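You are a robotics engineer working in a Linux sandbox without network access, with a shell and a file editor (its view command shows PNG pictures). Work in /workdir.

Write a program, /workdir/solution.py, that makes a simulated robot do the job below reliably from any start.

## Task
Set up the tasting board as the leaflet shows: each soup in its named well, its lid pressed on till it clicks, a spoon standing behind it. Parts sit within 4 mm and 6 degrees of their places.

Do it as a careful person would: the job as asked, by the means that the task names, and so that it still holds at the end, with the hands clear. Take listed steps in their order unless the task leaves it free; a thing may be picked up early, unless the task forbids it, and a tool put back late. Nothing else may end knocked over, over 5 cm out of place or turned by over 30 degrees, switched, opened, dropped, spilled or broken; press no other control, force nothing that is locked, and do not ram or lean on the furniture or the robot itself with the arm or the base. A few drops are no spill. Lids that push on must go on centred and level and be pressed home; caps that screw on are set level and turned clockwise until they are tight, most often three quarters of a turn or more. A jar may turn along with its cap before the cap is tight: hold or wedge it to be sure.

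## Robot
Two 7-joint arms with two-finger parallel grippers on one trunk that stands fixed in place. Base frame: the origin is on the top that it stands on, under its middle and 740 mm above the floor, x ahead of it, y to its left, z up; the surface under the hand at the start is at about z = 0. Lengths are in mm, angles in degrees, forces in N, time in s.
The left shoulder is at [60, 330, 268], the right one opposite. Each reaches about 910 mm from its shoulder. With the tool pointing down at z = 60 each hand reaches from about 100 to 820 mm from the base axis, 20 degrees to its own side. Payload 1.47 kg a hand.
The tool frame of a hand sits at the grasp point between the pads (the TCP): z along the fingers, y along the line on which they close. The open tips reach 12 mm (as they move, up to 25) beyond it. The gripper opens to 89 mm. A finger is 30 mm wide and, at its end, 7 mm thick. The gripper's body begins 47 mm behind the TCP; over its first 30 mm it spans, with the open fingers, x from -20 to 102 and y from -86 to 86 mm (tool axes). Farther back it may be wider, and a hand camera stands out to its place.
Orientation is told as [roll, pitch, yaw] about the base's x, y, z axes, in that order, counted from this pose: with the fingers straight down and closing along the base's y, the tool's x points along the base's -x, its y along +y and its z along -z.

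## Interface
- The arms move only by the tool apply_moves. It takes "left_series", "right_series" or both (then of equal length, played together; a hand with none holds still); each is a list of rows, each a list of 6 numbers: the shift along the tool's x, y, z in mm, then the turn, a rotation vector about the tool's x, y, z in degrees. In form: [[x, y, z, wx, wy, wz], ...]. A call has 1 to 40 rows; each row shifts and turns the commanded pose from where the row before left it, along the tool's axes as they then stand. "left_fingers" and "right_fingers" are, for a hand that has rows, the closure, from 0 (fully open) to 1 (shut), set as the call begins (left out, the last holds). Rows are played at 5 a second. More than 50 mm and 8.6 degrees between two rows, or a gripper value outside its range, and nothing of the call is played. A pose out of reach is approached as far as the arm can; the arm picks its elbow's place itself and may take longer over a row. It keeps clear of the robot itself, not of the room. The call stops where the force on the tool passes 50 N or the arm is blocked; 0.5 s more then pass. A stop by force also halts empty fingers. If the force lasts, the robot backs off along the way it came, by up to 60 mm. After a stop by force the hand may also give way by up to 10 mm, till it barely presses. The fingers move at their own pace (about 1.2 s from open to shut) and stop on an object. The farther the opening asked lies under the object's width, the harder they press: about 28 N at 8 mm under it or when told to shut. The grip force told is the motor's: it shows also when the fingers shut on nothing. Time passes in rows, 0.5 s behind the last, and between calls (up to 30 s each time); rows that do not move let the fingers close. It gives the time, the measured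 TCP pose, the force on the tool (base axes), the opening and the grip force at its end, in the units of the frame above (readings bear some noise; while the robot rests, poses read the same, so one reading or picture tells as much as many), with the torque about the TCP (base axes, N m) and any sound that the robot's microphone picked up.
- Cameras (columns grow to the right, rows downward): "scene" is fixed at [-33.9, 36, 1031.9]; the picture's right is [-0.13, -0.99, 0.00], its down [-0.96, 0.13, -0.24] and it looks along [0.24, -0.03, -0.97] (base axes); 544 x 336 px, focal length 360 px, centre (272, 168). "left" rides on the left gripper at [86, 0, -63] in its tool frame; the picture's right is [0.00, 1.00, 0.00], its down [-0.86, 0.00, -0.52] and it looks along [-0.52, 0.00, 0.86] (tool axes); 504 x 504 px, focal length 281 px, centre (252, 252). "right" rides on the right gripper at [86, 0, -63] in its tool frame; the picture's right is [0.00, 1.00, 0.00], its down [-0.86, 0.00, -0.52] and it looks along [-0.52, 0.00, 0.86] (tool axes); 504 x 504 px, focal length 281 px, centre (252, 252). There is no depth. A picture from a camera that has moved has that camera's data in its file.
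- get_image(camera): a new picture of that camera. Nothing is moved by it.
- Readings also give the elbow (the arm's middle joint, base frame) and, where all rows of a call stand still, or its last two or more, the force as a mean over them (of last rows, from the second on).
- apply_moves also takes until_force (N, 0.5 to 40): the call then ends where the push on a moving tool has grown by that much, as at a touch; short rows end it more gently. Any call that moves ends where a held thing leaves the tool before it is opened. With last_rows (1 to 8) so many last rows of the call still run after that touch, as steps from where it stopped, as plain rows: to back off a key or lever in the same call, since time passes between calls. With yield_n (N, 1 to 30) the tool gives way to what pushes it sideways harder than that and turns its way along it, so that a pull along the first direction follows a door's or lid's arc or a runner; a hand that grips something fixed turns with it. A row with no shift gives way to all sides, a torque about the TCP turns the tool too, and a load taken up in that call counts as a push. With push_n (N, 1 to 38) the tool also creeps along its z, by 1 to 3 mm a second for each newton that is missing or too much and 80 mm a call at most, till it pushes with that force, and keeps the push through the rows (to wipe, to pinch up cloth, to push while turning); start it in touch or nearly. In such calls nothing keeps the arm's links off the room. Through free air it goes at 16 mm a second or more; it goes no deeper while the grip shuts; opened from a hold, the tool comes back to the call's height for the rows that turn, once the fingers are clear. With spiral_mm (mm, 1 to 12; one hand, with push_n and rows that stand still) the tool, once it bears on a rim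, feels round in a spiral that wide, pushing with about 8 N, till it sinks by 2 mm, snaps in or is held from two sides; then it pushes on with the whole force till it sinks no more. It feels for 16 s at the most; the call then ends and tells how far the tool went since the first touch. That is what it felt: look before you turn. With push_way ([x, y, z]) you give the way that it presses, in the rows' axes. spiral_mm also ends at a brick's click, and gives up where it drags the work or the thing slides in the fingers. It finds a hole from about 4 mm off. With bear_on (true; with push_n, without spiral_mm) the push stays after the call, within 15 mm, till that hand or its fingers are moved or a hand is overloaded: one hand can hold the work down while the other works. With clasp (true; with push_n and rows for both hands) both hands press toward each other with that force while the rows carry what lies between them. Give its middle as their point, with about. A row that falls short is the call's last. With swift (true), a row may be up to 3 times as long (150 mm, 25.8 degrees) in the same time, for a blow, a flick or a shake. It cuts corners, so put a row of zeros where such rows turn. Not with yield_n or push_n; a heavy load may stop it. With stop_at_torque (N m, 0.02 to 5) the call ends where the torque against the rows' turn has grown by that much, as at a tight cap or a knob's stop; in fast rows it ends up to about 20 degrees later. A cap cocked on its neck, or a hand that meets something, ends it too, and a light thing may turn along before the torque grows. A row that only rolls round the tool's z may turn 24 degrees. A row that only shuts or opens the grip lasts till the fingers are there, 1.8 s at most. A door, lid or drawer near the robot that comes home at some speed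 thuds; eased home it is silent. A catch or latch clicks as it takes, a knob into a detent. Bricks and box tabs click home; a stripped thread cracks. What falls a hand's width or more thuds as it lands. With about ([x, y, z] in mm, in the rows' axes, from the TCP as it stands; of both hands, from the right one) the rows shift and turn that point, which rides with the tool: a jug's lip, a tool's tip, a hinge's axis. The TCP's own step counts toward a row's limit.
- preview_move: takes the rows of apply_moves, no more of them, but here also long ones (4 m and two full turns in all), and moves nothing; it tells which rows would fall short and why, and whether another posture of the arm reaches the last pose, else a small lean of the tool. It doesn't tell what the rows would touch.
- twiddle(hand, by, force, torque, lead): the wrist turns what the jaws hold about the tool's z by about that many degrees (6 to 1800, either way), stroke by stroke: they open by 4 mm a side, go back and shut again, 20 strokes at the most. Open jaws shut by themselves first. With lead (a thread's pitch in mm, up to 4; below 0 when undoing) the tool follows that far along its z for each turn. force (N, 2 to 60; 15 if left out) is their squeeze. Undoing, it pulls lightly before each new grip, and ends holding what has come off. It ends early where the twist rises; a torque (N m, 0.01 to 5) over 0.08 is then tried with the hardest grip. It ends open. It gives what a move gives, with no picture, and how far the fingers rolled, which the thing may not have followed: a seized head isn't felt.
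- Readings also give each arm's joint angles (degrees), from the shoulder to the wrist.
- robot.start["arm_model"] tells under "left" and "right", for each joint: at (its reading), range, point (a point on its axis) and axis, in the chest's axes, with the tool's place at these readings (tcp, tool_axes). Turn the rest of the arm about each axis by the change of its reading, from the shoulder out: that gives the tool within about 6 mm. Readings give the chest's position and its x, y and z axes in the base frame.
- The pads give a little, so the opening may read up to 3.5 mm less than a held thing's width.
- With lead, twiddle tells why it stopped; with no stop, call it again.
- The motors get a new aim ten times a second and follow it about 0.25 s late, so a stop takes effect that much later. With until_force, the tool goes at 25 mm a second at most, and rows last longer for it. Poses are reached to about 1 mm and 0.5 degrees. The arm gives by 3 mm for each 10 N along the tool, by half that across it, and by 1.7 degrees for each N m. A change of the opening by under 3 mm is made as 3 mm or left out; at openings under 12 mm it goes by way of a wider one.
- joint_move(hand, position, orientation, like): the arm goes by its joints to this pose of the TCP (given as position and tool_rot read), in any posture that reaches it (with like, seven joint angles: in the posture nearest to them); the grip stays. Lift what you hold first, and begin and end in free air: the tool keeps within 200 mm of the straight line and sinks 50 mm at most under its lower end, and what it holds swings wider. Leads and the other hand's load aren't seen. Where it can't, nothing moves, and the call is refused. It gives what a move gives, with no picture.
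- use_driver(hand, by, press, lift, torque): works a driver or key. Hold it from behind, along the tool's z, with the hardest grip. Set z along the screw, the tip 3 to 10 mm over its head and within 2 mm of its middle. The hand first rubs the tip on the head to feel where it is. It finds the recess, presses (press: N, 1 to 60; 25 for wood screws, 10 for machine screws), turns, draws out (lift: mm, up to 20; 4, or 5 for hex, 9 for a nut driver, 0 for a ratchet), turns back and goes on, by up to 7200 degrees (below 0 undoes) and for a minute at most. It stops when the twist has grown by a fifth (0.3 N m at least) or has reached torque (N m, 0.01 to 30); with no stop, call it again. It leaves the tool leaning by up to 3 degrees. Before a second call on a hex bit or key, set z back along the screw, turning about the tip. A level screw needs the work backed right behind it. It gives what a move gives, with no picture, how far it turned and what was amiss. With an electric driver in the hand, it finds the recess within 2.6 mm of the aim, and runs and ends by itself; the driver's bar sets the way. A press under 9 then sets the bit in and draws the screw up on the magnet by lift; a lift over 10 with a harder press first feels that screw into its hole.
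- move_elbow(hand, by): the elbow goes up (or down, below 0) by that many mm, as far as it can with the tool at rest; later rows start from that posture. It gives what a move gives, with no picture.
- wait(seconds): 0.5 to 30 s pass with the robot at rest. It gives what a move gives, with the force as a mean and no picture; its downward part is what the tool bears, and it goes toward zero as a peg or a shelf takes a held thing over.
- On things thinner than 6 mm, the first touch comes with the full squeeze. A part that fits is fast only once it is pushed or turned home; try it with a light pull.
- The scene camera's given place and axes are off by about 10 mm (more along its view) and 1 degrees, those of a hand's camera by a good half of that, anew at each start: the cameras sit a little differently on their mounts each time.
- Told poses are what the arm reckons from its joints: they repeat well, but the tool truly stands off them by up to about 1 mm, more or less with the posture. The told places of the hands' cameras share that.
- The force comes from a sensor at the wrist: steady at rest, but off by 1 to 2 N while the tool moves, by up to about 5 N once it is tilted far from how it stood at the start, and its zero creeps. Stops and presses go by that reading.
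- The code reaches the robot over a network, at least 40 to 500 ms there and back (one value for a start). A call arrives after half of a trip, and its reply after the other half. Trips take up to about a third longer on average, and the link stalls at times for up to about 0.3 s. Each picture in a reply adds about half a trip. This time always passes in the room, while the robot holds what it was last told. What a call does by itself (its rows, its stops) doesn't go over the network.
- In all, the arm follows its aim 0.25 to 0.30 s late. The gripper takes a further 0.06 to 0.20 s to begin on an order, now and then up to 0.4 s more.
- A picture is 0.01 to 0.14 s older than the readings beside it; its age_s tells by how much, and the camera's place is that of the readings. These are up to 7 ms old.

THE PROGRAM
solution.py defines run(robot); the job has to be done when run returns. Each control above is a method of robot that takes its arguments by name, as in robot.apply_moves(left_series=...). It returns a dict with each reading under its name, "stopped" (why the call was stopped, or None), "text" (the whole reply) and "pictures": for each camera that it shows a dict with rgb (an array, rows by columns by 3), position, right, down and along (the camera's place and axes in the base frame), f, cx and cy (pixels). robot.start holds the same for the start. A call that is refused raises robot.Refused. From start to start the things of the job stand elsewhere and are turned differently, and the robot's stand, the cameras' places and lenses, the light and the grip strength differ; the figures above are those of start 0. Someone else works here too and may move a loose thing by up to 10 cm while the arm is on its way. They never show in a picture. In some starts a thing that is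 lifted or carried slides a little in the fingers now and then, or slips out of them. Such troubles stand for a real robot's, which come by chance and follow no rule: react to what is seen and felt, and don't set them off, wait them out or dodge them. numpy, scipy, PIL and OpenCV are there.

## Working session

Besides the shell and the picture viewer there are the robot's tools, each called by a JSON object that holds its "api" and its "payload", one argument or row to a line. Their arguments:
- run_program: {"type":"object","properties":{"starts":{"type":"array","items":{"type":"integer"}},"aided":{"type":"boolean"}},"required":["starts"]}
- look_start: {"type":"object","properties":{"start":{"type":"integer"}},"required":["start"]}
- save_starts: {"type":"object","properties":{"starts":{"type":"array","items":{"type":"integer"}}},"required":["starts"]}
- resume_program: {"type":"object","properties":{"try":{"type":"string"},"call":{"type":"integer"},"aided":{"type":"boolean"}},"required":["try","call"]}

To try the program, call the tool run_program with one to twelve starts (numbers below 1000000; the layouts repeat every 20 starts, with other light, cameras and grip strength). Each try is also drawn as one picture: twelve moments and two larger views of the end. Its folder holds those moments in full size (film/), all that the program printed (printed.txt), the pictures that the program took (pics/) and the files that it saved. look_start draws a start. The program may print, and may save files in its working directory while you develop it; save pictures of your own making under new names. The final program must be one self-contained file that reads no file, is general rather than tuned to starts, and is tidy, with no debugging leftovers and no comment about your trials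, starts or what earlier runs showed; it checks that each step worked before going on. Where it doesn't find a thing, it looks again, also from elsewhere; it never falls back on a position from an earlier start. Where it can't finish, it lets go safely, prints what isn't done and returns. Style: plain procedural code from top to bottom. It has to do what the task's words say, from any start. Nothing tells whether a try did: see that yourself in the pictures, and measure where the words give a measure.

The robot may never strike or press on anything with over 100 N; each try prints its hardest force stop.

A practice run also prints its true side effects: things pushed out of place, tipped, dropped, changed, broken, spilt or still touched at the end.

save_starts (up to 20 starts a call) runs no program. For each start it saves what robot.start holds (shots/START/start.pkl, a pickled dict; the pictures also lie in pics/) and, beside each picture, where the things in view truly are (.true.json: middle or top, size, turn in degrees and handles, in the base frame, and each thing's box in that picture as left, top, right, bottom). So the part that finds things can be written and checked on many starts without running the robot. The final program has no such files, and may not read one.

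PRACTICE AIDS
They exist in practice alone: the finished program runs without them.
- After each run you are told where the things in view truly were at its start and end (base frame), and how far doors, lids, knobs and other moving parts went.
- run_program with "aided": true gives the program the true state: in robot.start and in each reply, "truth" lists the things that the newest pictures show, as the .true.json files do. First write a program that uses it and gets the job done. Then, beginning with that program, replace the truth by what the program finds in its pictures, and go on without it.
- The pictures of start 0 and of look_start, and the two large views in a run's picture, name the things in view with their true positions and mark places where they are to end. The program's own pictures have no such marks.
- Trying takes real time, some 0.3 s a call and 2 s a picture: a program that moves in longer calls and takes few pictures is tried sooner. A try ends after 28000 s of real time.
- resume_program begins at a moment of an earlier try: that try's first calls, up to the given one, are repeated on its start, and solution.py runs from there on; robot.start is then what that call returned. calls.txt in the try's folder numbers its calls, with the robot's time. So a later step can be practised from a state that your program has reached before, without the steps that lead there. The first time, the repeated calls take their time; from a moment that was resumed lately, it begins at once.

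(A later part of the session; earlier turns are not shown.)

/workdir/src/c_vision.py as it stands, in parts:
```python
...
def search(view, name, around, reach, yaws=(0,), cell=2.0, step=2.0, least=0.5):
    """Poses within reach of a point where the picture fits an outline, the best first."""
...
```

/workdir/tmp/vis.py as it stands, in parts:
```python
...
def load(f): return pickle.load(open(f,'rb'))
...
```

{"api": "run_program", "payload": {
  "starts": [101,108,134],
  "aided": true
}}

```text
start 101: the program ran to its end; ended at 1445 s after 715 calls; force stops 0; side effects: none; picture: runs/070_start101/film.png
truly, at the start (base frame, mm): tomato soup sample middle [275.0, 66.0, 23.0], turned -79.0 degrees; split pea soup sample middle [253.0, 165.0, 23.0], turned 76.0 degrees; corn soup sample middle [534.0, 266.0, 23.0], turned -172.0 degrees; black bean soup sample middle [389.0, 441.0, 23.0], turned 91.0 degrees; tasting spoon middle [483.0, -247.0, 52.0], turned -89.0 degrees; tasting spoon middle [484.0, -291.0, 52.0], turned -89.0 degrees; tasting spoon middle [485.0, -335.0, 52.0], turned -89.0 degrees; tasting spoon middle [485.0, -379.0, 52.0], turned -89.0 degrees; dome lid middle [191.0, -149.0, 9.0], turned 54.0 degrees; dome lid middle [242.0, -271.0, 9.0], turned 144.0 degrees; dome lid middle [359.0, -233.0, 9.0], turned -65.0 degrees; dome lid middle [387.0, -367.0, 9.0], turned 106.0 degrees; spoon block middle [484.0, -313.0, 11.0], turned -89.0 degrees; tasting board middle [419.0, -8.0, 12.0], turned -90.0 degrees; leaflet middle [637.0, -26.0, 133.0], turned -91.0 degrees; spoon carton middle [733.0, -308.0, 58.0], turned -88.0 degrees
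truly, at the end (base frame, mm): tomato soup sample middle [419.0, 113.0, 32.0], turned -79.0 degrees; split pea soup sample middle [419.0, 33.0, 32.0], turned 75.0 degrees; corn soup sample middle [419.0, -47.0, 32.0], turned -171.0 degrees; black bean soup sample middle [419.0, -127.0, 32.0], turned 90.0 degrees; tasting spoon middle [469.0, 112.0, 55.0], turned -90.0 degrees; tasting spoon middle [468.0, 33.0, 55.0], turned -90.0 degrees; tasting spoon middle [468.0, -47.0, 55.0], turned -88.0 degrees; tasting spoon middle [469.0, -127.0, 55.0], turned -90.0 degrees; dome lid middle [419.0, 33.0, 57.0], turned 70.0 degrees; dome lid middle [419.0, -47.0, 57.0], turned 175.0 degrees; dome lid middle [419.0, 113.0, 57.0], turned -70.0 degrees; dome lid middle [419.0, -127.0, 57.0], turned 178.0 degrees; tasting board middle [419.0, -8.0, 12.0], turned -90.0 degrees; leaflet middle [637.0, -26.0, 133.0], turned -91.0 degrees; spoon block middle [483.0, -313.0, 11.0], turned -89.0 degrees
elbow 432 done 12 {}

start 108: the program ran to its end; ended at 1513 s after 720 calls; force stops 0; side effects: none; picture: runs/070_start108/film.png
truly, at the start (base frame, mm): tomato soup sample middle [219.0, 148.0, 23.0], turned -96.0 degrees; split pea soup sample middle [279.0, 486.0, 23.0], turned 144.0 degrees; corn soup sample middle [357.0, 335.0, 23.0], turned -116.0 degrees; black bean soup sample middle [195.0, 238.0, 23.0], turned -28.0 degrees; tasting spoon middle [636.0, -140.0, 52.0], turned -115.0 degrees; tasting spoon middle [618.0, -180.0, 52.0], turned -115.0 degrees; tasting spoon middle [600.0, -220.0, 52.0], turned -115.0 degrees; tasting spoon middle [582.0, -260.0, 52.0], turned -115.0 degrees; dome lid middle [195.0, -90.0, 9.0], turned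 74.0 degrees; dome lid middle [196.0, -174.0, 9.0], turned 78.0 degrees; dome lid middle [432.0, -131.0, 9.0], turned 126.0 degrees; dome lid middle [324.0, -257.0, 9.0], turned 12.0 degrees; spoon block middle [609.0, -200.0, 11.0], turned -115.0 degrees; leaflet middle [616.0, 133.0, 133.0], turned -89.0 degrees; tasting board middle [419.0, 92.0, 12.0], turned -90.0 degrees; spoon carton middle [733.0, -208.0, 58.0], turned -88.0 degrees
truly, at the end (base frame, mm): tomato soup sample middle [418.0, 213.0, 32.0], turned -154.0 degrees; split pea soup sample middle [418.0, 133.0, 32.0], turned 145.0 degrees; corn soup sample middle [418.0, 53.0, 32.0], turned -115.0 degrees; black bean soup sample middle [418.0, -27.0, 32.0], turned -57.0 degrees; tasting spoon middle [469.0, -29.0, 55.0], turned -89.0 degrees; tasting spoon middle [672.0, -194.0, 3.0], turned -173.0 degrees; tasting spoon middle [602.0, -222.0, 52.0], turned -114.0 degrees; tasting spoon middle [467.0, 213.0, 55.0], turned -90.0 degrees; dome lid middle [418.0, 213.0, 57.0], turned 74.0 degrees; dome lid middle [418.0, -27.0, 57.0], turned 106.0 degrees; dome lid middle [418.0, 53.0, 57.0], turned 126.0 degrees; dome lid middle [418.0, 133.0, 57.0], turned 13.0 degrees; tasting board middle [419.0, 93.0, 12.0], turned -90.0 degrees; leaflet middle [616.0, 133.0, 133.0], turned -89.0 degrees; spoon block middle [609.0, -200.0, 11.0], turned -115.0 degrees
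Not done: the spoon for the split pea well: the spoon that went astray cannot be found
Not done: the spoon for the corn well: the spoon that went astray cannot be found
elbow 411 done 10 {('spoon', 40): 'the spoon that went astray cannot be found', ('spoon', -40): 'the spoon that went astray cannot be found'}

start 134: the program ran to its end; ended at 927 s after 597 calls; force stops 1, the hardest at 51 N; side effects: none; picture: runs/070_start134/film.png
truly, at the start (base frame, mm): tomato soup sample middle [197.0, 163.0, 23.0], turned -159.0 degrees; split pea soup sample middle [565.0, 458.0, 23.0], turned -140.0 degrees; corn soup sample middle [394.0, 347.0, 23.0], turned 12.0 degrees; black bean soup sample middle [262.0, 375.0, 23.0], turned 169.0 degrees; tasting spoon middle [511.0, -173.0, 52.0], turned -99.0 degrees; tasting spoon middle [503.0, -216.0, 52.0], turned -99.0 degrees; tasting spoon middle [496.0, -260.0, 52.0], turned -99.0 degrees; tasting spoon middle [489.0, -303.0, 52.0], turned -99.0 degrees; dome lid middle [277.0, -111.0, 9.0], turned 59.0 degrees; dome lid middle [224.0, -232.0, 9.0], turned 102.0 degrees; dome lid middle [309.0, -19.0, 9.0], turned 91.0 degrees; dome lid middle [333.0, -218.0, 9.0], turned 118.0 degrees; spoon block middle [500.0, -238.0, 11.0], turned -99.0 degrees; tasting board middle [419.0, 92.0, 12.0], turned -90.0 degrees; leaflet middle [666.0, 64.0, 133.0], turned -94.0 degrees
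truly, at the end (base frame, mm): tomato soup sample middle [418.0, 214.0, 32.0], turned -144.0 degrees; split pea soup sample middle [419.0, 134.0, 32.0], turned -138.0 degrees; corn soup sample middle [419.0, 54.0, 32.0], turned 13.0 degrees; black bean soup sample middle [419.0, -27.0, 32.0], turned -177.0 degrees; tasting spoon middle [468.0, 214.0, 55.0], turned -89.0 degrees; tasting spoon middle [468.0, 134.0, 55.0], turned -90.0 degrees; tasting spoon middle [469.0, 53.0, 55.0], turned -89.0 degrees; tasting spoon middle [469.0, -26.0, 55.0], turned -91.0 degrees; dome lid middle [418.0, 214.0, 57.0], turned 60.0 degrees; dome lid middle [418.0, -27.0, 58.0], turned 133.0 degrees; dome lid middle [419.0, 54.0, 57.0], turned 17.0 degrees; dome lid middle [419.0, 134.0, 57.0], turned 119.0 degrees; tasting board middle [420.0, 93.0, 12.0], turned -90.0 degrees; leaflet middle [666.0, 64.0, 133.0], turned -94.0 degrees; spoon block middle [500.0, -238.0, 11.0], turned -99.0 degrees
elbow 310 done 12 {}
```

```bash
cd /workdir && awk '/== serve spoon 40/{p=1} p' runs/070_start108/log.txt | grep -v PREVIEW | grep -E '^==|# (DRILL|located|TRUE|tip|seat|STUCK|fallen|sight)' | cut -c1-110 | head -48; echo; grep -B8 -A6 'passed its' runs/070_start134/log.txt | cut -c1-250
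```

```text
== serve spoon 40
== fetch spoon 40
   # sight spoon 40 -> [ 599.8 -221.3    5.6    0.   -24.6] cpu 0.01
   # sight spoon 40 -> [ 600.2 -221.1    6.2    0.   -24.6] cpu 0.01
   # DRILL [ 601.7 -221.3   89.2   10.  -114.6]
== hunt spoon 40
   # located [486.  250.   16.6  98.3  63. ] 0.19
   # located [437.2 -77.1  22.6  94.2   5.3] 0.11
   # located None 0
   # located [ 408.7  -74.5   18.9   85.  -177.5] 0.05
   # located [487.9 246.4  18.   99.2  60.2] 0.19
   # located None 0
   # located [353.  -26.3  20.8  90.1  92.5] 0.13
   # located [351.9  79.   22.   92.4  90.9] 0.15
   # located [477.4 175.5  23.7  84.3  99.4] 0.17
   # located [348.8 213.3  25.2  97.5  87.4] 0.14
   # located [360.4 334.8  25.6 117.9 133.9] 0.0
   # located None 0
   # STUCK the spoon that went astray cannot be found
== serve spoon -40
== fetch spoon -40
   # sight spoon -40 -> [ 618.4 -181.5    6.3    0.   -24.6] cpu 0.01
   # sight spoon -40 -> [ 618.2 -181.2    6.1    0.   -24.6] cpu 0.02
   # DRILL [ 623.5 -169.6  109.1    0.  -294.6]
== hunt spoon -40
   # located [478.2 186.8  22.4  58.4 106.2] 0.11
   # located [453.9 -89.7  46.9 151.4  90.1] 0.05
   # located [ 408.9  -74.7   18.2   84.9 -178.1] 0.05
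   # located None 0
   # located [489.6 246.6  14.3 102.9  58.4] 0.2
   # located [352.1 -27.3  21.6  91.4  91.7] 0.13
   # located None 0
   # located [351.5 146.5  22.   91.9 -91. ] 0.14
   # located [477.2 175.6  22.4  84.7  99.1] 0.17
   # located [352.6 199.6  19.2  88.  -94.4] 0.13
   # located [362.5 330.8  24.  113.6 127.7] 0.0
   # located [ 341.3  317.8   39.4   23.1 -180. ] 0.01
   # STUCK the spoon that went astray cannot be found
== serve spoon -120
== fetch spoon -120
   # sight spoon -120 -> [ 636.4 -141.     6.1    0.   -24.6] cpu 0.02
   # sight spoon -120 -> [ 636.5 -141.5    6.1    0.   -24.6] cpu 0.02
   # DRILL [ 636.8 -142.3  105.1    0.  -294.6] 3.6
== deliver right spoon -120
== set_spoon right
   # tip [-0.2  1.4 26.1] hole [10.1 -0.3]
   # seat [  0.   -0.1 -13.9   0.3   0.2]
== serve spoon 40

235 r apply {'until_force': 4} [418.0, -26.2, 86.7] [0.2, 0.0, 0.1] F [0.4, -0.2, 0.3] w 44.0 q [-32, 47, 80, 123, -55, 61, -102] t 349.6 
236 r apply {'until_force': 4} [419.6, -26.7, 86.4] [0.1, -0.1, 0.1] F [1.0, -0.5, 1.4] w 44.4 q [-32, 47, 80, 123, -55, 61, -102] t 350.7 ['TOUCH']
   # touch [ 1.   0.  27.2 -0.1  0.1]
237 r apply {'push_n': 12} [419.6, -26.2, 85.3] [-0.3, -0.4, -0.2] F [0.2, -3.0, 11.0] w 44.8 q [-31, 47, 79, 123, -56, 61, -101] t 353.1 
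238 r apply {'push_n': 20} [421.1, -25.0, 84.6] [-0.3, -0.9, 0.0] F [-0.2, -3.6, 18.3] w 46.8 q [-31, 47, 79, 123, -56, 60, -101] t 355.6 
239 r apply {'push_n': 27} [421.2, -24.8, 86.4] [-0.3, -0.7, 0.0] F [0.7, 0.2, 2.7] w 41.2 q [-31, 46, 79, 123, -56, 61, -102] t 356.3 ['stopped in row 1 (right hand): the held thing left the tool; the commanded pose is now the measured one']
240 r apply {'push_n': 33} [421.4, -24.9, 84.4] [-0.3, -1.0, 0.0] F [-2.9, -6.7, 31.8] w 46.0 q [-31, 46, 78, 123, -56, 60, -101] t 358.8 
241 r apply {'push_n': 38} [422.5, -24.5, 81.4] [-0.3, -1.0, -0.2] F [-1.7, -7.2, 33.2] w 55.2 q [-30, 46, 78, 123, -56, 60, -101] t 361.1 
242 r apply  [421.8, -25.0, 83.7] [-0.5, -1.3, 0.0] F [0.5, -0.3, 0.7] w 38.0 q [-30, 46, 78, 123, -56, 60, -101] t 361.9 ['stopped in row 2 (right hand): the force on the tool passed its limit at 51 N (the readings are from after the stop); the comm
243 r apply  [419.3, -26.0, 116.9] [0.1, -0.1, 0.0] F [0.7, -0.2, 0.1] w 43.6 q [-34, 44, 84, 122, -51, 63, -104] t 363.5 
244 r apply {'right_fingers': 0.32} [419.3, -26.1, 116.8] [0.1, -0.1, 0.0] F [0.9, -0.1, 0.1] w 59.6 q [-34, 44, 84, 122, -51, 63, -104] t 364.8 
245 r apply  [419.2, -26.1, 118.8] [0.1, -0.1, 0.0] F [0.6, -0.1, 0.0] w 59.6 q [-34, 44, 84, 122, -51, 64, -104] t 365.6 
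246 r PIC black d[-1.2, -0.9, -86.8] z[9.0, 54.0] yaw-177.0 tilt0 | lid d[-1.2, -0.9, -60.8] z[49.0, 67.0] yaw133.0 tilt0
   # lid [ 0.5  0.3 -1.4  0.   0. ] 0.94
== serve spoon 120
```

```bash
cd /workdir && grep -n -A45 '== deliver right lid -120' runs/070_start134/log.txt | cut -c1-330 | head -36; grep -h 'lid d' runs/070_start134/log.txt | grep -o 'lid d[^|]*' | grep -o 'z\[[^]]*\]' | sort | uniq -c
```

```text
261:== deliver right lid -120
262-188 r apply  [226.6, -229.0, 67.9] [0.1, -12.0, -135.0] F [0.9, 0.1, 0.8] w 36.4 q [3, -35, 37, 171, 23, 53, -28] t 274.9 
263-189 r apply  [418.0, -25.0, 122.9] [0.0, -12.0, -105.2] F [0.9, 0.3, 0.8] w 36.4 q [-1, 22, 48, 114, -24, 65, -15] t 279.7 
264-190 r PIC black d[0.0, -3.0, -90.9] z[9.0, 54.0] yaw-177.0 tilt0 | lid d[-1.0, -4.0, -26.9] z[87.0, 105.0] yaw131.0 tilt0
265-   # held lid [-0.8  0.5  2.1] -0.02 0.85
266-   # mark [1.1 1.1 0.7 0.  0. ] 0.73
267-191 r apply  [418.5, -22.7, 109.0] [-0.1, -12.1, -105.2] F [0.9, 0.0, 0.7] w 36.4 q [0, 23, 47, 114, -25, 63, -14] t 281.0 
268-192 r apply {'until_force': 3} [419.4, -23.5, 91.0] [0.0, -12.1, -105.2] F [0.7, -0.6, 0.8] w 36.4 q [1, 25, 46, 115, -27, 61, -13] t 282.4 
269-193 r apply {'until_force': 3} [419.5, -22.2, 85.2] [-0.1, -12.1, -105.2] F [0.6, -0.1, 1.4] w 36.4 q [2, 26, 45, 115, -28, 61, -12] t 283.8 ['TOUCH']
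270-   # seat [ 0.7  0.7 -1.6 -0.1 -0.2] True
271-== press_lid right
272-194 r apply {'right_fingers': 0.5} [419.2, -22.4, 85.0] [-0.1, -12.1, -105.2] F [1.2, 0.3, 0.7] w 44.0 q [2, 26, 45, 115, -28, 60, -12] t 285.3 
273-195 r apply  [418.6, -22.6, 117.3] [0.0, -12.0, -105.2] F [0.8, 0.1, 0.6] w 44.0 q [0, 22, 47, 114, -24, 64, -15] t 286.3 
274-196 r PIC black d[-0.6, -4.4, -85.3] z[9.0, 54.0] yaw-176.0 tilt0 | lid d[-0.6, -5.4, -59.3] z[49.0, 67.0] yaw134.0 tilt0
275-   # lid [-0.3 -0.3 -0.2  0.   0. ] 0.85
276-197 r apply  [418.2, -27.3, 117.3] [0.1, 0.0, -105.0] F [0.1, 0.1, 0.3] w 44.0 q [-10, 14, 52, 126, -15, 46, -24] t 288.0 
277-198 r PIC black d[-0.2, 0.3, -85.3] z[9.0, 54.0] yaw-176.0 tilt0 | lid d[-0.2, -0.7, -59.3] z[49.0, 67.0] yaw134.0 tilt0
278-199 r apply  [417.9, -27.1, 98.7] [0.0, -0.1, -105.1] F [0.4, 0.4, 0.5] w 44.0 q [-8, 16, 50, 127, -18, 44, -22] t 289.6 
279-200 r apply {'until_force': 4} [418.4, -28.0, 84.7] [0.0, -0.1, -105.0] F [0.5, 0.0, 0.3] w 44.0 q [-7, 18, 48, 127, -20, 42, -20] t 290.9 
280-201 r apply {'until_force': 4} [418.4, -28.0, 81.5] [0.0, -0.1, -105.1] F [0.5, 0.6, 1.3] w 44.0 q [-7, 19, 48, 127, -21, 42, -20] t 292.0 ['TOUCH']
281-   # touch [ 0.4 -0.4 24.6 -0.1 -0.1]
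282-202 r apply {'push_n': 12} [417.9, -27.0, 78.6] [-0.5, 0.0, -104.8] F [-0.6, 0.0, 5.1] w 49.2 q [-7, 19, 48, 127, -21, 42, -20] t 294.4 
283-203 r apply {'push_n': 20} [417.7, -25.4, 77.9] [-0.7, 0.0, -104.6] F [-5.7, -3.4, 20.6] w 49.2 q [-6, 20, 48, 127, -21, 42, -20] t 296.2 
284-204 r apply {'push_n': 27} [418.7, -25.1, 78.1] [-0.8, 0.0, -104.7] F [-7.0, -6.0, 26.7] w 49.2 q [-6, 20, 47, 126, -21, 42, -20] t 298.0 
285-205 r apply {'push_n': 33} [418.9, -25.0, 78.0] [-0.8, -0.1, -104.9] F [-8.2, -7.4, 31.4] w 49.2 q [-6, 20, 47, 126, -21, 42, -20] t 299.8 
286-206 r apply {'push_n': 38} [419.2, -25.0, 77.8] [-0.8, 0.0, -104.8] F [-10.1, -8.2, 37.8] w 49.2 q [-6, 20, 47, 126, -21, 42, -20] t 301.6 
287-207 r apply  [418.7, -27.8, 91.2] [0.0, -0.1, -104.9] F [0.3, 0.2, 0.7] w 49.2 q [-7, 17, 48, 127, -19, 43, -21] t 303.0 
288-208 r apply {'right_fingers': 0.32} [418.7, -27.7, 91.2] [0.0, -0.1, -104.9] F [0.2, 0.0, 0.7] w 60.0 q [-7, 17, 48, 127, -19, 43, -21] t 304.0 
289-209 r apply  [418.6, -27.5, 117.3] [0.0, -0.1, -104.9] F [0.6, 0.0, 0.9] w 60.0 q [-9, 13, 51, 126, -14, 46, -24] t 304.8 
290-210 r PIC black d[0.4, -0.5, -85.3] z[9.0, 54.0] yaw-179.0 tilt0 | lid d[-4.6, 0.5, -57.3] z[44.0, 76.0] yaw134.0 tilt10
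291-   # lid [-1.5  4.   3.4  0.   0. ] 0.58
292-211 r apply {'right_fingers': 0.32} [418.3, -27.2, 117.0] [0.0, -0.1, -104.9] F [0.6, -0.1, 0.8] w 60.0 q [-9, 13, 51, 126, -14, 47, -24] t 305.9 
293-212 r apply  [417.9, -27.7, 180.5] [0.0, -0.1, -104.9] F [0.3, 0.3, -0.1] w 60.0 q [-12, 5, 53, 122, -5, 56, -31] t 307.6 
294-== hunt lid -120
295-213 r apply {'right_fingers': 0.0} [417.4, 92.2, 219.9] [0.2, 0.0, -5.5] F [0.4, 0.1, 0.9] w 88.8 q [-1, 29, 62, 97, -27, 71, -107] t 311.6 
296-214 r PIC 
      8 z[0.0, 18.0]
     10 z[44.0, 76.0]
      6 z[49.0, 67.0]
      1 z[84.0, 103.0]
      2 z[86.0, 104.0]
      1 z[87.0, 105.0]
```

```bash
cd /workdir && sed -n 296,345p runs/070_start134/log.txt | cut -c1-250 | grep -v 'PIC $'; echo; grep -h -A7 '# touch' runs/070_start134/log.txt | cut -c1-200 | head -26
```

```text
   # BOARD [1.8 1.7 0.  0.  0.2] 0.98
215 r apply {'right_fingers': 0.0} [418.2, -28.4, 179.5] [0.1, 0.3, -15.0] F [0.2, 0.3, 0.2] w 88.8 q [-33, 11, 76, 122, -12, 56, -116] t 313.8 
216 r PIC black d[0.8, 0.4, -147.5] z[9.0, 54.0] yaw-179.0 tilt0 | lid d[-4.2, 1.4, -119.5] z[44.0, 76.0] yaw134.0 tilt10
217 r apply {'right_fingers': 0.0} [418.7, -28.0, 179.4] [0.0, 0.2, -100.0] F [0.5, 0.0, 0.5] w 88.8 q [-21, 6, 62, 122, -6, 55, -35] t 317.3 
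218 r PIC black d[0.3, 0.0, -147.4] z[9.0, 54.0] yaw-179.0 tilt0 | lid d[-4.7, 1.0, -119.4] z[44.0, 76.0] yaw134.0 tilt10
219 r apply {'right_fingers': 0.0} [418.0, -27.5, 179.5] [-0.1, 0.1, 175.2] F [0.0, 0.1, 0.9] w 88.8 q [-12, 5, 53, 122, -5, 55, 48] t 320.8 
220 r PIC black d[1.0, -0.5, -147.5] z[9.0, 54.0] yaw-179.0 tilt0 | lid d[-4.0, 0.5, -119.5] z[44.0, 76.0] yaw134.0 tilt10
221 r apply {'right_fingers': 0.0} [418.3, -27.9, 179.7] [-0.1, 0.1, 95.2] F [0.6, -0.3, 0.4] w 88.8 q [-6, 4, 47, 122, -4, 55, 128] t 324.1 
222 r PIC black d[0.7, -0.1, -147.7] z[9.0, 54.0] yaw-179.0 tilt0 | lid d[-4.3, 0.9, -119.7] z[44.0, 76.0] yaw134.0 tilt10
   # located [414.7 -26.4  58.   12.6 159.5] 0.89
223 r apply {'right_fingers': 0.0} [414.0, -25.6, 134.7] [0.2, -0.3, 95.4] F [0.5, 0.1, 0.0] w 88.8 q [-9, 10, 50, 126, -10, 48, 132] t 330.9 
224 r PIC black d[5.0, -2.4, -102.7] z[9.0, 54.0] yaw-179.0 tilt0 | lid d[0.0, -1.4, -74.7] z[44.0, 76.0] yaw134.0 tilt10
225 r apply {'right_fingers': 0.0} [414.3, -25.9, 134.6] [-0.2, 0.0, 175.4] F [0.1, 0.1, 0.2] w 88.8 q [-19, 13, 61, 126, -15, 49, 56] t 334.2 
226 r PIC black d[4.7, -2.1, -102.6] z[9.0, 54.0] yaw-179.0 tilt0 | lid d[-0.3, -1.1, -74.6] z[44.0, 76.0] yaw134.0 tilt10
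227 r apply {'right_fingers': 0.0} [414.4, -25.8, 134.9] [0.0, 0.3, -99.5] F [0.4, 0.0, 0.2] w 88.8 q [-32, 24, 76, 125, -29, 53, -19] t 337.7 
228 r PIC black d[4.6, -2.2, -102.9] z[9.0, 54.0] yaw-179.0 tilt0 | lid d[-0.4, -1.2, -74.9] z[44.0, 76.0] yaw134.0 tilt10
229 r apply {'right_fingers': 0.0} [414.2, -26.0, 134.7] [0.1, 0.0, -14.3] F [0.2, 0.4, 0.4] w 88.8 q [-36, 41, 86, 122, -47, 64, -91] t 341.2 
230 r PIC black d[4.8, -2.0, -102.7] z[9.0, 54.0] yaw-179.0 tilt0 | lid d[-0.2, -1.0, -74.7] z[44.0, 76.0] yaw134.0 tilt10
   # located [414.7 -25.8  58.7  10.9 175.3] 0.8
   # TRUE [(array([-0.7, -1.2,  1.3]), 10)]
231 r apply  [415.8, -27.3, 116.6] [0.2, 0.0, 0.1] F [0.1, 0.1, 0.3] w 88.8 q [-35, 46, 85, 123, -52, 64, -103] t 345.0 
== press_lid right
232 r apply {'right_fingers': 0.5} [416.5, -27.6, 116.0] [0.2, -0.1, 0.1] F [0.2, 0.2, 0.2] w 44.0 q [-35, 46, 85, 123, -52, 64, -103] t 346.6 
233 r PIC black d[2.5, -0.4, -84.0] z[9.0, 54.0] yaw-179.0 tilt0 | lid d[-2.5, 0.6, -56.0] z[44.0, 76.0] yaw134.0 tilt10
   # lid [1.5 1.4 2.6 0.  0. ] 0.56
234 r apply  [417.9, -26.5, 100.9] [0.2, 0.0, 0.1] F [0.4, 0.1, 0.3] w 44.0 q [-33, 46, 82, 123, -54, 62, -103] t 348.4 
235 r apply {'until_force': 4} [418.0, -26.2, 86.7] [0.2, 0.0, 0.1] F [0.4, -0.2, 0.3] w 44.0 q [-32, 47, 80, 123, -55, 61, -102] t 349.6 
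236 r apply {'until_force': 4} [419.6, -26.7, 86.4] [0.1, -0.1, 0.1] F [1.0, -0.5, 1.4] w 44.4 q [-32, 47, 80, 123, -55, 61, -102] t 350.7 ['TOUCH']
   # touch [ 1.   0.  27.2 -0.1  0.1]
237 r apply {'push_n': 12} [419.6, -26.2, 85.3] [-0.3, -0.4, -0.2] F [0.2, -3.0, 11.0] w 44.8 q [-31, 47, 79, 123, -56, 61, -101] t 353.1 
238 r apply {'push_n': 20} [421.1, -25.0, 84.6] [-0.3, -0.9, 0.0] F [-0.2, -3.6, 18.3] w 46.8 q [-31, 47, 79, 123, -56, 60, -101] t 355.6 
239 r apply {'push_n': 27} [421.2, -24.8, 86.4] [-0.3, -0.7, 0.0] F [0.7, 0.2, 2.7] w 41.2 q [-31, 46, 79, 123, -56, 61, -102] t 356.3 ['stopped in row 1 (right hand): the held thing left the tool; the commanded pose is now the measured one']
240 r apply {'push_n': 33} [421.4, -24.9, 84.4] [-0.3, -1.0, 0.0] F [-2.9, -6.7, 31.8] w 46.0 q [-31, 46, 78, 123, -56, 60, -101] t 358.8 
241 r apply {'push_n': 38} [422.5, -24.5, 81.4] [-0.3, -1.0, -0.2] F [-1.7, -7.2, 33.2] w 55.2 q [-30, 46, 78, 123, -56, 60, -101] t 361.1 
242 r apply  [421.8, -25.0, 83.7] [-0.5, -1.3, 0.0] F [0.5, -0.3, 0.7] w 38.0 q [-30, 46, 78, 123, -56, 60, -101] t 361.9 ['stopped in row 2 (right hand): the force on the tool passed its limit at 51 N (the readings are from after the stop); the comm
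243 r apply  [419.3, -26.0, 116.9] [0.1, -0.1, 0.0] F [0.7, -0.2, 0.1] w 43.6 q [-34, 44, 84, 122, -51, 63, -104] t 363.5 
244 r apply {'right_fingers': 0.32} [419.3, -26.1, 116.8] [0.1, -0.1, 0.0] F [0.9, -0.1, 0.1] w 59.6 q [-34, 44, 84, 122, -51, 63, -104] t 364.8 
245 r apply  [419.2, -26.1, 118.8] [0.1, -0.1, 0.0] F [0.6, -0.1, 0.0] w 59.6 q [-34, 44, 84, 122, -51, 64, -104] t 365.6 
246 r PIC black d[-1.2, -0.9, -86.8] z[9.0, 54.0] yaw-177.0 tilt0 | lid d[-1.2, -0.9, -60.8] z[49.0, 67.0] yaw133.0 tilt0
   # lid [ 0.5  0.3 -1.4  0.   0. ] 0.94
== serve spoon 120
== fetch spoon 120
   # choose_grip spoon -> ('right', array([ 511.8, -172. ,    6. ,    0. ,   -9.2]), array([ 511.8, -172. ,   79. ,    0. ,  -99.2]), array([467. , 211.9,  82. ,   0. , -90. ])) cpu 0.24
248 r apply {'right_fingers': 0.66} [512.6, -172.5, 133.2] [-0.2, 0.2, -99.1] F [0.6, -0.1, 0.3] w 29.6 q [-50, 28, 74, 121, -33, 55, -38] t 370.6 
249 r PIC spoon d[-1.6, -0.5, -81.2] z[6.0, 97.0] yaw-99.0 tilt0
   # sight spoon 120 -> [ 511.2 -171.9    6.1    0.    -9.2] cpu 0.02
250 r apply  [511.4, -172.6, 112.9] [-0.1, 0.3, -99.1] F [0.4, 0.3, 0.2] w 29.6 q [-47, 29, 71, 123, -35, 53, -37] t 372.2 
251 r PIC spoon d[-0.4, -0.4, -60.9] z[6.0, 97.0] yaw-99.0 tilt0
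   # sight spoon 120 -> [ 511.1 -172.1    6.4    0.    -9.1] cpu 0.02

   # touch [-0.3  0.5 24.1 -0.   0.2]
123 r apply {'push_n': 12} [417.5, 214.0, 80.3] [0.2, 0.2, -89.8] F [-0.9, -3.5, 12.7] w 44.8 q [35, 49, 32, 77, -27, 62, -20] t 184.2 
124 r apply {'push_n': 20} [419.1, 214.7, 79.9] [0.0, 0.3, -89.7] F [-1.5, -6.4, 18.9] w 41.6 q [35, 49, 32, 76, -27, 62, -20] t 186.5 ['heard: snap']
125 r apply  [416.6, 212.8, 95.8] [-0.3, 0.0, -89.6] F [0.0, 0.6, 0.5] w 44.4 q [35, 48, 32, 76, -26, 64, -20] t 187.8 ['stopped in row 4 (right hand): the held thing left the tool; the commanded pose
126 r apply  [418.5, 213.0, 111.5] [0.2, 0.0, -90.2] F [0.4, 0.3, 0.2] w 44.4 q [35, 47, 32, 75, -25, 65, -20] t 188.8 
== serve lid 40
== fetch lid 40
   # choose_grip lid -> ('right', array([ 333.8, -218.1,    7.4,    0. ,    0. ]), array([ 333.8, -218.1,   32.4,    0. , -105. ]), array([ 417. ,  131.9,   81.6,    0. , -105. ])) cpu 0.51
--
   # touch [ 0.4  0.2 24.3 -0.2 -0. ]
148 r apply {'push_n': 12} [418.9, 133.6, 80.6] [0.0, -0.1, -105.0] F [-1.6, -3.1, 12.0] w 44.4 q [25, 37, 33, 98, -24, 53, -8] t 220.7 
149 r apply {'push_n': 20} [419.2, 133.8, 79.8] [-0.1, -0.1, -105.0] F [-3.7, -6.4, 19.3] w 41.6 q [25, 37, 33, 97, -24, 53, -8] t 223.1 ['heard: snap']
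150 r apply  [418.0, 132.8, 86.7] [-0.2, -0.2, -105.0] F [0.5, 0.5, 0.7] w 44.4 q [24, 36, 33, 98, -24, 54, -8] t 224.0 ['stopped in row 3 (right hand): the held thing left the tool; the commanded pos
151 r apply  [416.7, 131.9, 112.5] [-0.2, -0.2, -105.0] F [0.3, 0.2, 0.8] w 44.4 q [24, 34, 34, 97, -22, 57, -9] t 225.4 
== serve lid -40
== fetch lid -40
   # choose_grip lid -> ('right', array([309.1, -19. ,   7.4,   0. ,   0. ]), array([309.1, -19. ,  32.4,   0. ,   0. ]), array([417. ,  51.9,  81.6,   0. , -75. ])) cpu 0.39
--
   # touch [-0.2  0.5 23.9 -0.2  0.3]
173 r apply {'push_n': 12} [419.1, 54.0, 80.4] [0.4, -0.2, -74.8] F [-1.6, -3.8, 11.9] w 44.8 q [15, 26, 34, 114, -20, 46, -44] t 254.4 
174 r apply {'push_n': 20} [419.7, 54.4, 79.7] [0.1, 0.1, -74.7] F [-4.8, -6.2, 21.5] w 42.4 q [15, 26, 34, 114, -20, 46, -44] t 256.2 ['heard: snap']
175 r apply  [418.4, 52.9, 96.9] [0.3, -0.1, -74.7] F [0.7, 0.5, 0.8] w 44.4 q [14, 24, 35, 114, -19, 48, -45] t 257.4 ['stopped in row 4 (right hand): the held thing left the tool; the commanded pose
176 r apply  [418.4, 53.6, 111.5] [0.1, 0.0, -75.0] F [0.2, 0.7, 0.5] w 44.4 q [14, 22, 36, 113, -17, 50, -46] t 258.2 
== serve lid -120
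== fetch lid -120
177 r apply  [418.1, 52.7, 259.8] [0.0, 0.1, -74.9] F [0.3, -0.3, 0.4] w 44.4 q [11, 12, 40, 100, -8, 71, -53] t 260.7 
```

```bash
cd /workdir && cat > tmp/pr.py <<'E'
import glob,re,collections
rows=[]
for f in sorted(glob.glob('runs/*/log.txt')):
    if int(f[5:8])<30: continue
    L=open(f).read().split('\n')
    for i,l in enumerate(L):
        if '# touch' in l:
            t=[float(v) for v in re.findall(r'-?\d+\.?\d*',l)]
            P=[]
            for x in L[i+1:i+7]:
                if 'push_n' in x: P.append(x)
                else: break
            if not P: continue
            clicked=any('heard' in x for x in P)
            ws=[float(re.search(r' w ([\d.-]+)',x)[1]) for x in P]
            w0=float(re.search(r' w ([\d.-]+)',L[i-1])[1])
            pos=[float(v) for v in re.search(r'\[([^]]*)\]',P[0][P[0].index('}'):])[1].split(',')]
            rows.append((f[5:-8],t[:3],len(P),clicked,w0,ws,pos))
print(len(rows),collections.Counter((r[2],r[3]) for r in rows))
import numpy as np
T=np.array([r[1] for r in rows]);print(T.mean(0),T.std(0),np.percentile(T[:,2],[1,5,50,95,99]))
print(np.percentile([max(r[5])-r[4] for r in rows],[50,80,90,95,99]))
for r in rows:
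    if not r[3] or max(r[5])-r[4]>2.5: print(r)
E
python3 tmp/pr.py
```

```text
441 Counter({(2, True): 264, (1, True): 154, (3, True): 15, (5, False): 6, (1, False): 2})
[ 0.29092971  0.20181406 24.93015873] [0.40485634 0.3817805  0.45894706] [23.8  24.1  24.9  25.5  26.06]
[ 0.9   3.1   5.1   7.   11.92]
('030_start1', [0.1, 0.1, 25.5], 2, True, 43.6, [44.8, 46.8], [419.2, 31.9, 81.5])
('030_start1', [0.4, -0.6, 25.4], 2, True, 44.4, [53.2, 43.6], [420.3, -128.4, 79.3])
('030_start4', [0.8, 0.6, 24.4], 2, True, 44.1, [44.9, 51.1], [417.7, 3.8, 81.0])
('030_start5', [0.5, 0.3, 25.1], 2, True, 43.6, [44.8, 49.2], [368.8, 84.0, 80.8])
('030_start8', [0.2, 0.2, 25.4], 3, True, 43.7, [44.9, 41.7, 48.0], [417.1, 132.8, 81.4])
('036_start11', [0.4, 0.1, 25.4], 1, True, 44.0, [53.1], [420.4, -129.3, 78.6])
('036_start13', [0.4, 0.4, 25.2], 2, True, 43.5, [44.7, 56.7], [417.4, 311.7, 80.7])
('036_start13', [-0.4, 0.5, 25.4], 2, True, 43.5, [44.7, 47.7], [419.6, 233.9, 81.6])
('036_start2', [-0.0, 0.2, 24.6], 2, True, 43.7, [44.9, 46.7], [368.3, 161.0, 80.7])
('036_start2', [-0.4, 0.5, 24.7], 2, True, 43.7, [44.4, 47.1], [368.2, 1.1, 80.5])
('036_start7', [1.2, 0.4, 24.6], 2, True, 43.6, [44.8, 46.8], [418.8, -47.1, 81.0])
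('037_start0', [0.6, 0.2, 24.9], 5, False, 44.0, [44.9, 45.6, 50.8, 45.6, 42.0], [318.9, -128.5, 79.4])
('037_start10', [0.7, 0.1, 24.5], 2, True, 43.7, [44.7, 49.9], [368.3, 34.3, 81.0])
('037_start19', [0.7, 0.5, 24.6], 2, True, 43.6, [44.9, 47.3], [367.9, 83.4, 80.8])
('037_start19', [0.1, 0.0, 24.7], 1, True, 44.4, [52.4], [368.1, -77.5, 78.7])
('038_start0', [0.5, 0.2, 24.9], 2, True, 43.5, [44.4, 48.8], [319.3, 112.4, 81.0])
('038_start0', [0.2, 0.3, 24.6], 5, False, 44.4, [48.8, 48.8, 48.8, 48.8, 49.1], [319.6, 32.3, 79.3])
('038_start0', [0.5, 0.5, 24.9], 3, True, 44.4, [47.6, 42.0, 43.5], [321.2, 33.1, 80.0])
('038_start0', [0.5, -0.4, 24.0], 1, False, 44.0, [44.4], [319.9, -47.5, 79.5])
('038_start14', [0.9, -0.1, 25.4], 2, True, 43.7, [44.4, 55.2], [418.6, 132.8, 81.0])
('038_start14', [0.1, -0.1, 25.4], 2, True, 43.9, [44.9, 56.4], [418.3, 53.1, 81.1])
('038_start6', [-0.1, 0.1, 25.0], 2, True, 43.5, [44.8, 48.9], [419.1, 213.4, 80.6])
('038_start6', [0.5, 0.1, 25.4], 2, True, 43.5, [44.4, 48.0], [419.4, 53.0, 80.7])
('038_start9', [0.7, -0.0, 25.2], 2, True, 43.7, [44.7, 48.1], [419.7, 51.8, 81.2])
('038_start9', [0.5, 0.2, 25.3], 2, True, 43.7, [44.7, 50.0], [421.3, -27.9, 81.2])
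('040_start30', [-0.0, -0.5, 24.2], 2, True, 43.5, [44.5, 48.8], [368.8, 111.2, 80.3])
('040_start30', [0.3, 0.8, 24.4], 2, True, 43.5, [44.5, 49.3], [369.2, 32.3, 80.4])
('040_start31', [0.6, 0.0, 24.7], 2, True, 43.7, [44.4, 49.2], [418.0, 33.4, 81.7])
('040_start32', [0.6, -0.1, 24.7], 2, True, 43.7, [44.5, 50.7], [366.1, 53.1, 80.6])
('040_start36', [0.3, -0.0, 25.5], 2, True, 43.6, [44.4, 48.8], [420.2, -28.0, 80.9])
('040_start37', [-0.0, 0.2, 24.9], 1, True, 44.0, [54.4], [368.4, -45.7, 77.6])
('042_start35', [-0.2, -0.7, 25.0], 1, True, 44.1, [48.7], [369.0, -177.5, 78.8])
('042_start38', [0.6, 0.2, 24.3], 2, True, 44.0, [46.0, 54.0], [418.0, -127.0, 79.7])
('042_start39', [0.4, 0.2, 25.1], 1, True, 44.4, [47.2], [370.2, 2.7, 79.3])
('042_start40', [0.2, 0.8, 24.6], 1, False, 44.5, [39.6], [318.9, -44.2, 82.0])
('042_start41', [0.3, -0.4, 25.5], 2, True, 43.5, [44.5, 48.1], [419.2, 113.1, 82.1])
('042_start42', [-0.3, 0.1, 25.0], 2, True, 43.7, [44.5, 46.4], [367.3, 163.4, 81.0])
('042_start44', [0.5, -0.9, 24.8], 2, True, 43.5, [44.5, 47.5], [419.0, -77.9, 80.7])
('043_start45', [0.2, 0.8, 25.4], 2, True, 44.0, [45.6, 50.7], [369.5, -77.6, 80.6])
('043_start47', [0.6, 0.6, 23.8], 2, True, 43.5, [44.8, 50.5], [420.2, -46.5, 79.8])
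('043_start48', [-0.1, 0.1, 24.9], 2, True, 43.5, [44.8, 47.7], [416.8, 53.7, 80.7])
('043_start50', [1.0, 0.1, 24.9], 2, True, 43.7, [44.4, 52.1], [370.0, 34.1, 81.2])
('043_start51', [0.8, 0.1, 25.2], 2, True, 43.5, [44.5, 47.3], [419.7, 113.3, 81.1])
('043_start51', [0.4, -0.2, 25.2], 2, True, 43.5, [44.5, 47.9], [420.0, 33.7, 81.2])
('043_start54', [0.3, -0.1, 25.0], 2, True, 43.7, [44.5, 48.8], [420.0, -27.9, 80.8])
('049_start52', [-0.2, 0.1, 24.9], 2, True, 44.4, [53.9, 44.4], [368.3, -26.9, 78.5])
('049_start58', [0.3, 1.4, 24.1], 2, True, 43.5, [44.4, 46.1], [419.2, 113.4, 80.9])
('049_start59', [0.1, 0.1, 24.9], 1, True, 44.5, [51.2], [367.1, 4.2, 78.1])
('049_start60', [0.3, 0.1, 24.9], 2, True, 43.9, [53.5, 42.2], [319.3, -127.5, 79.3])
('049_start61', [0.2, 0.8, 25.1], 2, True, 43.5, [44.5, 47.9], [418.7, 114.7, 81.2])
('049_start62', [0.8, 0.4, 25.3], 2, True, 44.0, [52.7, 41.5], [371.4, 2.9, 79.5])
('049_start62', [0.7, 0.1, 25.4], 5, False, 44.3, [49.3, 48.7, 48.7, 48.7, 48.7], [369.8, -77.7, 79.9])
('049_start62', [0.8, -0.1, 25.5], 2, True, 44.0, [47.1, 43.1], [372.3, -76.7, 80.7])
('050_start55', [0.2, -0.6, 25.1], 2, True, 43.5, [44.7, 56.3], [369.7, -19.6, 80.7])
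('050_start64', [0.6, 0.6, 25.0], 2, True, 44.0, [44.3, 46.7], [417.7, 82.7, 80.4])
('050_start64', [0.4, 0.5, 25.4], 2, True, 44.0, [44.3, 57.2], [418.3, -76.8, 80.3])
('050_start65', [0.1, 0.3, 24.4], 2, True, 43.5, [44.5, 47.1], [368.5, 161.8, 80.6])
('050_start65', [0.7, -0.2, 24.5], 1, True, 43.5, [47.1], [369.6, 1.9, 78.5])
('050_start65', [0.4, -0.3, 24.9], 1, True, 44.1, [46.7], [369.7, -78.6, 79.1])
('050_start66', [0.2, -0.1, 25.3], 2, True, 43.6, [44.4, 49.2], [416.9, 214.2, 81.2])
('050_start66', [0.3, 0.0, 25.3], 2, True, 43.6, [44.4, 55.6], [417.7, 54.6, 81.1])
('050_start68', [-0.0, 0.1, 25.1], 2, True, 43.6, [44.8, 48.4], [419.6, 52.5, 80.7])
('050_start69', [-1.1, 0.3, 25.4], 2, True, 43.7, [44.5, 52.8], [418.8, 212.2, 81.6])
('050_start69', [0.3, 0.1, 25.5], 2, True, 43.7, [47.5, 42.6], [420.0, -27.4, 80.5])
('050_start70', [0.7, -0.9, 26.4], 2, True, 43.8, [44.4, 46.9], [370.3, 112.3, 81.8])
('050_start72', [0.4, 0.7, 25.2], 2, True, 43.6, [44.4, 55.2], [368.2, 214.2, 80.8])
('051_start73', [-1.3, 0.7, 25.1], 2, True, 43.6, [44.8, 48.8], [418.1, 232.5, 81.0])
('051_start73', [0.3, 0.3, 25.6], 2, True, 43.6, [44.4, 48.4], [420.6, 71.5, 81.3])
('051_start74', [0.1, 0.1, 24.3], 2, True, 43.7, [44.5, 46.8], [417.4, 212.9, 80.7])
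('051_start74', [0.9, -0.1, 24.2], 1, True, 44.5, [47.3], [419.1, -27.5, 78.8])
('051_start75', [0.2, 0.5, 24.8], 2, True, 43.5, [44.8, 48.5], [368.4, 64.4, 81.1])
('051_start75', [0.3, 0.2, 25.0], 1, True, 43.5, [46.5], [369.8, -15.8, 79.4])
('051_start78', [0.6, 0.7, 24.6], 2, True, 44.1, [44.7, 47.2], [421.2, -46.1, 80.8])
('051_start81', [0.4, -0.5, 24.6], 2, True, 43.5, [44.8, 48.0], [418.3, 33.2, 80.6])
('051_start82', [0.8, 0.5, 25.5], 2, True, 43.6, [44.4, 48.4], [368.8, 84.6, 81.2])
('054_start84', [0.6, -0.3, 24.9], 2, True, 43.5, [44.5, 46.4], [418.1, 163.1, 81.0])
('054_start85', [0.4, -0.3, 24.6], 2, True, 44.0, [44.8, 48.8], [370.2, 82.4, 80.7])
('054_start85', [1.2, -0.4, 24.7], 2, True, 43.6, [44.4, 48.4], [370.4, 2.5, 81.0])
('054_start89', [-0.5, 0.0, 24.7], 2, True, 43.5, [44.4, 48.9], [417.7, 214.1, 81.0])
('054_start89', [1.1, -0.1, 24.9], 2, True, 43.5, [44.4, 48.0], [419.7, 53.8, 80.8])
('054_start89', [0.6, 0.8, 25.1], 2, True, 43.5, [44.7, 50.7], [420.2, -25.4, 80.7])
('054_start90', [0.4, 0.4, 24.2], 1, True, 43.7, [47.5], [368.6, 115.1, 78.5])
('054_start91', [0.7, -0.4, 25.1], 2, True, 43.7, [44.5, 48.1], [419.0, -128.7, 81.3])
('054_start92', [0.1, -0.1, 24.4], 2, True, 43.6, [44.5, 49.1], [367.0, 213.8, 80.5])
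('054_start93', [0.2, 0.1, 24.9], 2, True, 43.6, [44.4, 46.8], [420.0, 72.4, 81.6])
('054_start94', [-0.6, -0.2, 25.5], 2, True, 43.7, [44.5, 48.9], [417.3, 213.1, 82.4])
('054_start94', [0.0, -0.2, 25.7], 2, True, 43.7, [44.5, 48.1], [417.9, 133.0, 82.0])
('054_start95', [0.4, -0.5, 24.6], 2, True, 43.7, [46.4, 39.1], [368.8, -16.7, 79.9])
('054_start95', [0.2, 0.4, 24.9], 2, True, 44.1, [41.0, 55.9], [369.5, -176.8, 81.0])
('055_start92', [0.1, 0.5, 24.6], 2, True, 43.9, [44.8, 48.1], [367.5, 53.6, 80.9])
('057_start98', [0.9, 0.0, 24.2], 2, True, 43.5, [44.5, 48.5], [418.5, 32.5, 80.4])
('059_start108', [0.8, -0.3, 25.1], 2, True, 43.7, [44.5, 47.9], [419.2, 212.5, 81.3])
('059_start108', [0.2, 0.2, 25.3], 2, True, 44.5, [44.5, 47.6], [419.0, -26.3, 80.7])
('061_start125', [0.7, 0.5, 24.6], 2, True, 43.5, [53.1, 42.0], [370.1, 5.1, 79.2])
('061_start125', [0.0, 0.0, 24.7], 2, True, 44.1, [47.7, 44.4], [369.8, -75.2, 79.9])
('061_start126', [0.2, 0.1, 24.6], 2, True, 43.6, [44.8, 47.5], [417.9, 133.1, 80.8])
('064_start127', [0.1, 0.2, 25.1], 2, True, 43.5, [44.4, 47.3], [417.3, 113.3, 80.5])
('064_start128', [-0.2, 0.2, 24.8], 2, True, 43.7, [45.0, 48.7], [419.3, 213.0, 80.9])
('064_start128', [-0.1, 0.1, 25.1], 1, True, 43.7, [49.9], [420.4, 53.0, 78.9])
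('069_start140', [0.7, -0.2, 25.1], 5, False, 44.4, [49.2, 46.8, 46.8, 46.8, 46.8], [321.4, -125.2, 80.7])
('070_start101', [-0.2, 0.5, 24.1], 2, True, 43.6, [44.3, 46.4], [417.8, 112.2, 80.8])
('070_start108', [0.4, -0.0, 24.9], 2, True, 43.7, [44.8, 50.7], [418.2, 212.5, 81.2])
('070_start134', [0.4, -0.4, 24.6], 5, False, 44.0, [49.2, 49.2, 49.2, 49.2, 49.2], [417.9, -27.0, 78.6])
('070_start134', [1.0, 0.0, 27.2], 5, False, 44.4, [44.8, 46.8, 41.2, 46.0, 55.2], [419.6, -26.2, 85.3])
```

```bash
cd /workdir && grep -A27 '== deliver right lid -120' runs/069_start140/log.txt | cut -c1-230 | tail -19; for r in 069_start140 070_start134 070_start101; do python3 - <<E
import pickle,glob,re
fs=sorted(glob.glob('runs/$r/[lr][0-9]*.pkl'),key=lambda f:int(re.search(r'[lr](\d+)\.pkl',f)[1]))
print('$r',[(t['centre'],t['foot_top_z'],t['tilt']) for t in pickle.load(open(fs[-1],'rb'))['truth'] if 'lid' in t['name']])
if '$r'=='069_start140': print([t for t in pickle.load(open(fs[-1],'rb'))['truth'] if 'lid' in t['name']][0])
E
done
```

```text
   # seat [ 0.4 -0.8 -1.6 -0.  -0. ] True
== press_lid right
245 r apply {'right_fingers': 0.5} [319.0, -124.0, 84.4] [-0.1, -6.0, -90.0] F [-1.1, -0.8, 0.5] w 44.4 q [8, -11, 34, 153, 2, 40, -51] t 424.9 ['hardest press of base, trunk or arm so far: 32 N']
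246 r apply  [318.6, -123.5, 117.2] [-0.1, -5.9, -89.9] F [-1.2, -0.7, 0.2] w 44.4 q [9, -16, 32, 151, 6, 47, -54] t 426.0 ['hardest press of base, trunk or arm so far: 32 N']
247 r PIC black d[-0.6, -3.5, -85.2] z[9.0, 54.0] yaw77.0 tilt0 | lid d[-0.6, -3.5, -59.2] z[49.0, 67.0] yaw98.0 tilt0
   # lid [ 0.1 -0.4 -0.5  0.   0. ] 0.96
248 r apply  [320.2, -126.4, 116.5] [0.3, 0.1, -89.9] F [-0.5, -0.1, 0.0] w 44.4 q [11, -19, 28, 154, 13, 43, -62] t 427.6 ['hardest press of base, trunk or arm so far: 32 N']
249 r PIC black d[-2.2, -0.6, -84.5] z[9.0, 54.0] yaw77.0 tilt0 | lid d[-2.2, -0.6, -58.5] z[49.0, 67.0] yaw98.0 tilt0
250 r apply  [319.6, -125.8, 98.7] [0.2, 0.0, -89.9] F [-0.8, -0.4, 0.4] w 44.4 q [11, -16, 29, 155, 12, 39, -61] t 429.6 ['hardest press of base, trunk or arm so far: 32 N']
251 r apply {'until_force': 4} [319.4, -126.1, 84.7] [0.2, 0.0, -89.9] F [-0.6, -0.6, 0.7] w 44.4 q [10, -13, 29, 156, 11, 36, -60] t 431.0 ['hardest press of base, trunk or arm so far: 32 N']
252 r apply {'until_force': 4} [320.5, -126.2, 82.0] [0.2, 0.0, -89.9] F [-0.7, -0.9, 1.0] w 44.4 q [10, -13, 29, 156, 11, 35, -60] t 432.4 ['hardest press of base, trunk or arm so far: 32 N', 'TOUCH']
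   # touch [ 0.7 -0.2 25.1 -0.   0.1]
253 r apply {'push_n': 12} [321.4, -125.2, 80.7] [0.2, -0.1, -90.2] F [-1.5, -0.5, 10.3] w 49.2 q [10, -12, 30, 156, 10, 35, -59] t 435.2 ['hardest press of base, trunk or arm so far: 32 N']
254 r apply {'push_n': 20} [322.6, -125.0, 79.4] [-0.5, 0.1, -90.2] F [-2.6, -4.8, 21.1] w 46.8 q [10, -11, 29, 155, 10, 35, -60] t 437.1 ['hardest press of base, trunk or arm so far: 32 N']
255 r apply {'push_n': 27} [323.1, -124.8, 79.1] [-0.7, 0.2, -90.2] F [-3.9, -4.9, 25.9] w 46.8 q [10, -11, 29, 155, 10, 35, -60] t 439.1 ['hardest press of base, trunk or arm so far: 32 N']
256 r apply {'push_n': 33} [323.7, -124.8, 79.0] [-0.9, 0.1, -90.2] F [-6.0, -7.0, 33.2] w 46.8 q [10, -11, 29, 155, 10, 36, -60] t 441.0 ['hardest press of base, trunk or arm so far: 32 N']
257 r apply {'push_n': 38} [323.9, -124.6, 78.7] [-1.1, 0.0, -90.2] F [-7.5, -8.3, 38.2] w 46.8 q [10, -10, 29, 155, 10, 36, -60] t 442.9 ['hardest press of base, trunk or arm so far: 32 N']
258 r apply  [320.1, -126.6, 93.7] [-0.2, 0.1, -90.2] F [-0.4, -0.7, 0.1] w 46.8 q [11, -15, 28, 155, 11, 38, -60] t 444.6 ['hardest press of base, trunk or arm so far: 32 N']
259 r apply {'right_fingers': 0.32} [320.3, -126.7, 93.8] [0.2, -0.1, -89.7] F [-0.4, -0.8, 0.0] w 60.4 q [11, -15, 28, 156, 11, 38, -60] t 446.1 ['hardest press of base, trunk or arm so far: 32 N']
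069_start140 [([319.0, -128.0, 58.0], [49.0, 67.0], 0), ([319.0, -48.0, 57.0], [48.0, 66.0], 0), ([318.0, 113.0, 57.0], [48.0, 66.0], 0), ([319.0, 33.0, 57.0], [48.0, 66.0], 0)]
{'name': 'dome lid', 'centre': [319.0, -128.0, 58.0], 'size': [57.0, 57.0, 18.0], 'yaw': 101.0, 'tilt': 0, 'foot_top_z': [49.0, 67.0]}
070_start134 [([418.0, 214.0, 57.0], [48.0, 66.0], 0), ([418.0, -27.0, 58.0], [49.0, 67.0], 0), ([419.0, 54.0, 57.0], [48.0, 66.0], 0), ([419.0, 134.0, 57.0], [48.0, 66.0], 0)]
070_start101 [([419.0, 33.0, 57.0], [48.0, 66.0], 0), ([419.0, -47.0, 57.0], [48.0, 66.0], 0), ([419.0, 113.0, 57.0], [48.0, 66.0], 0), ([419.0, -127.0, 57.0], [48.0, 66.0], 0)]
```

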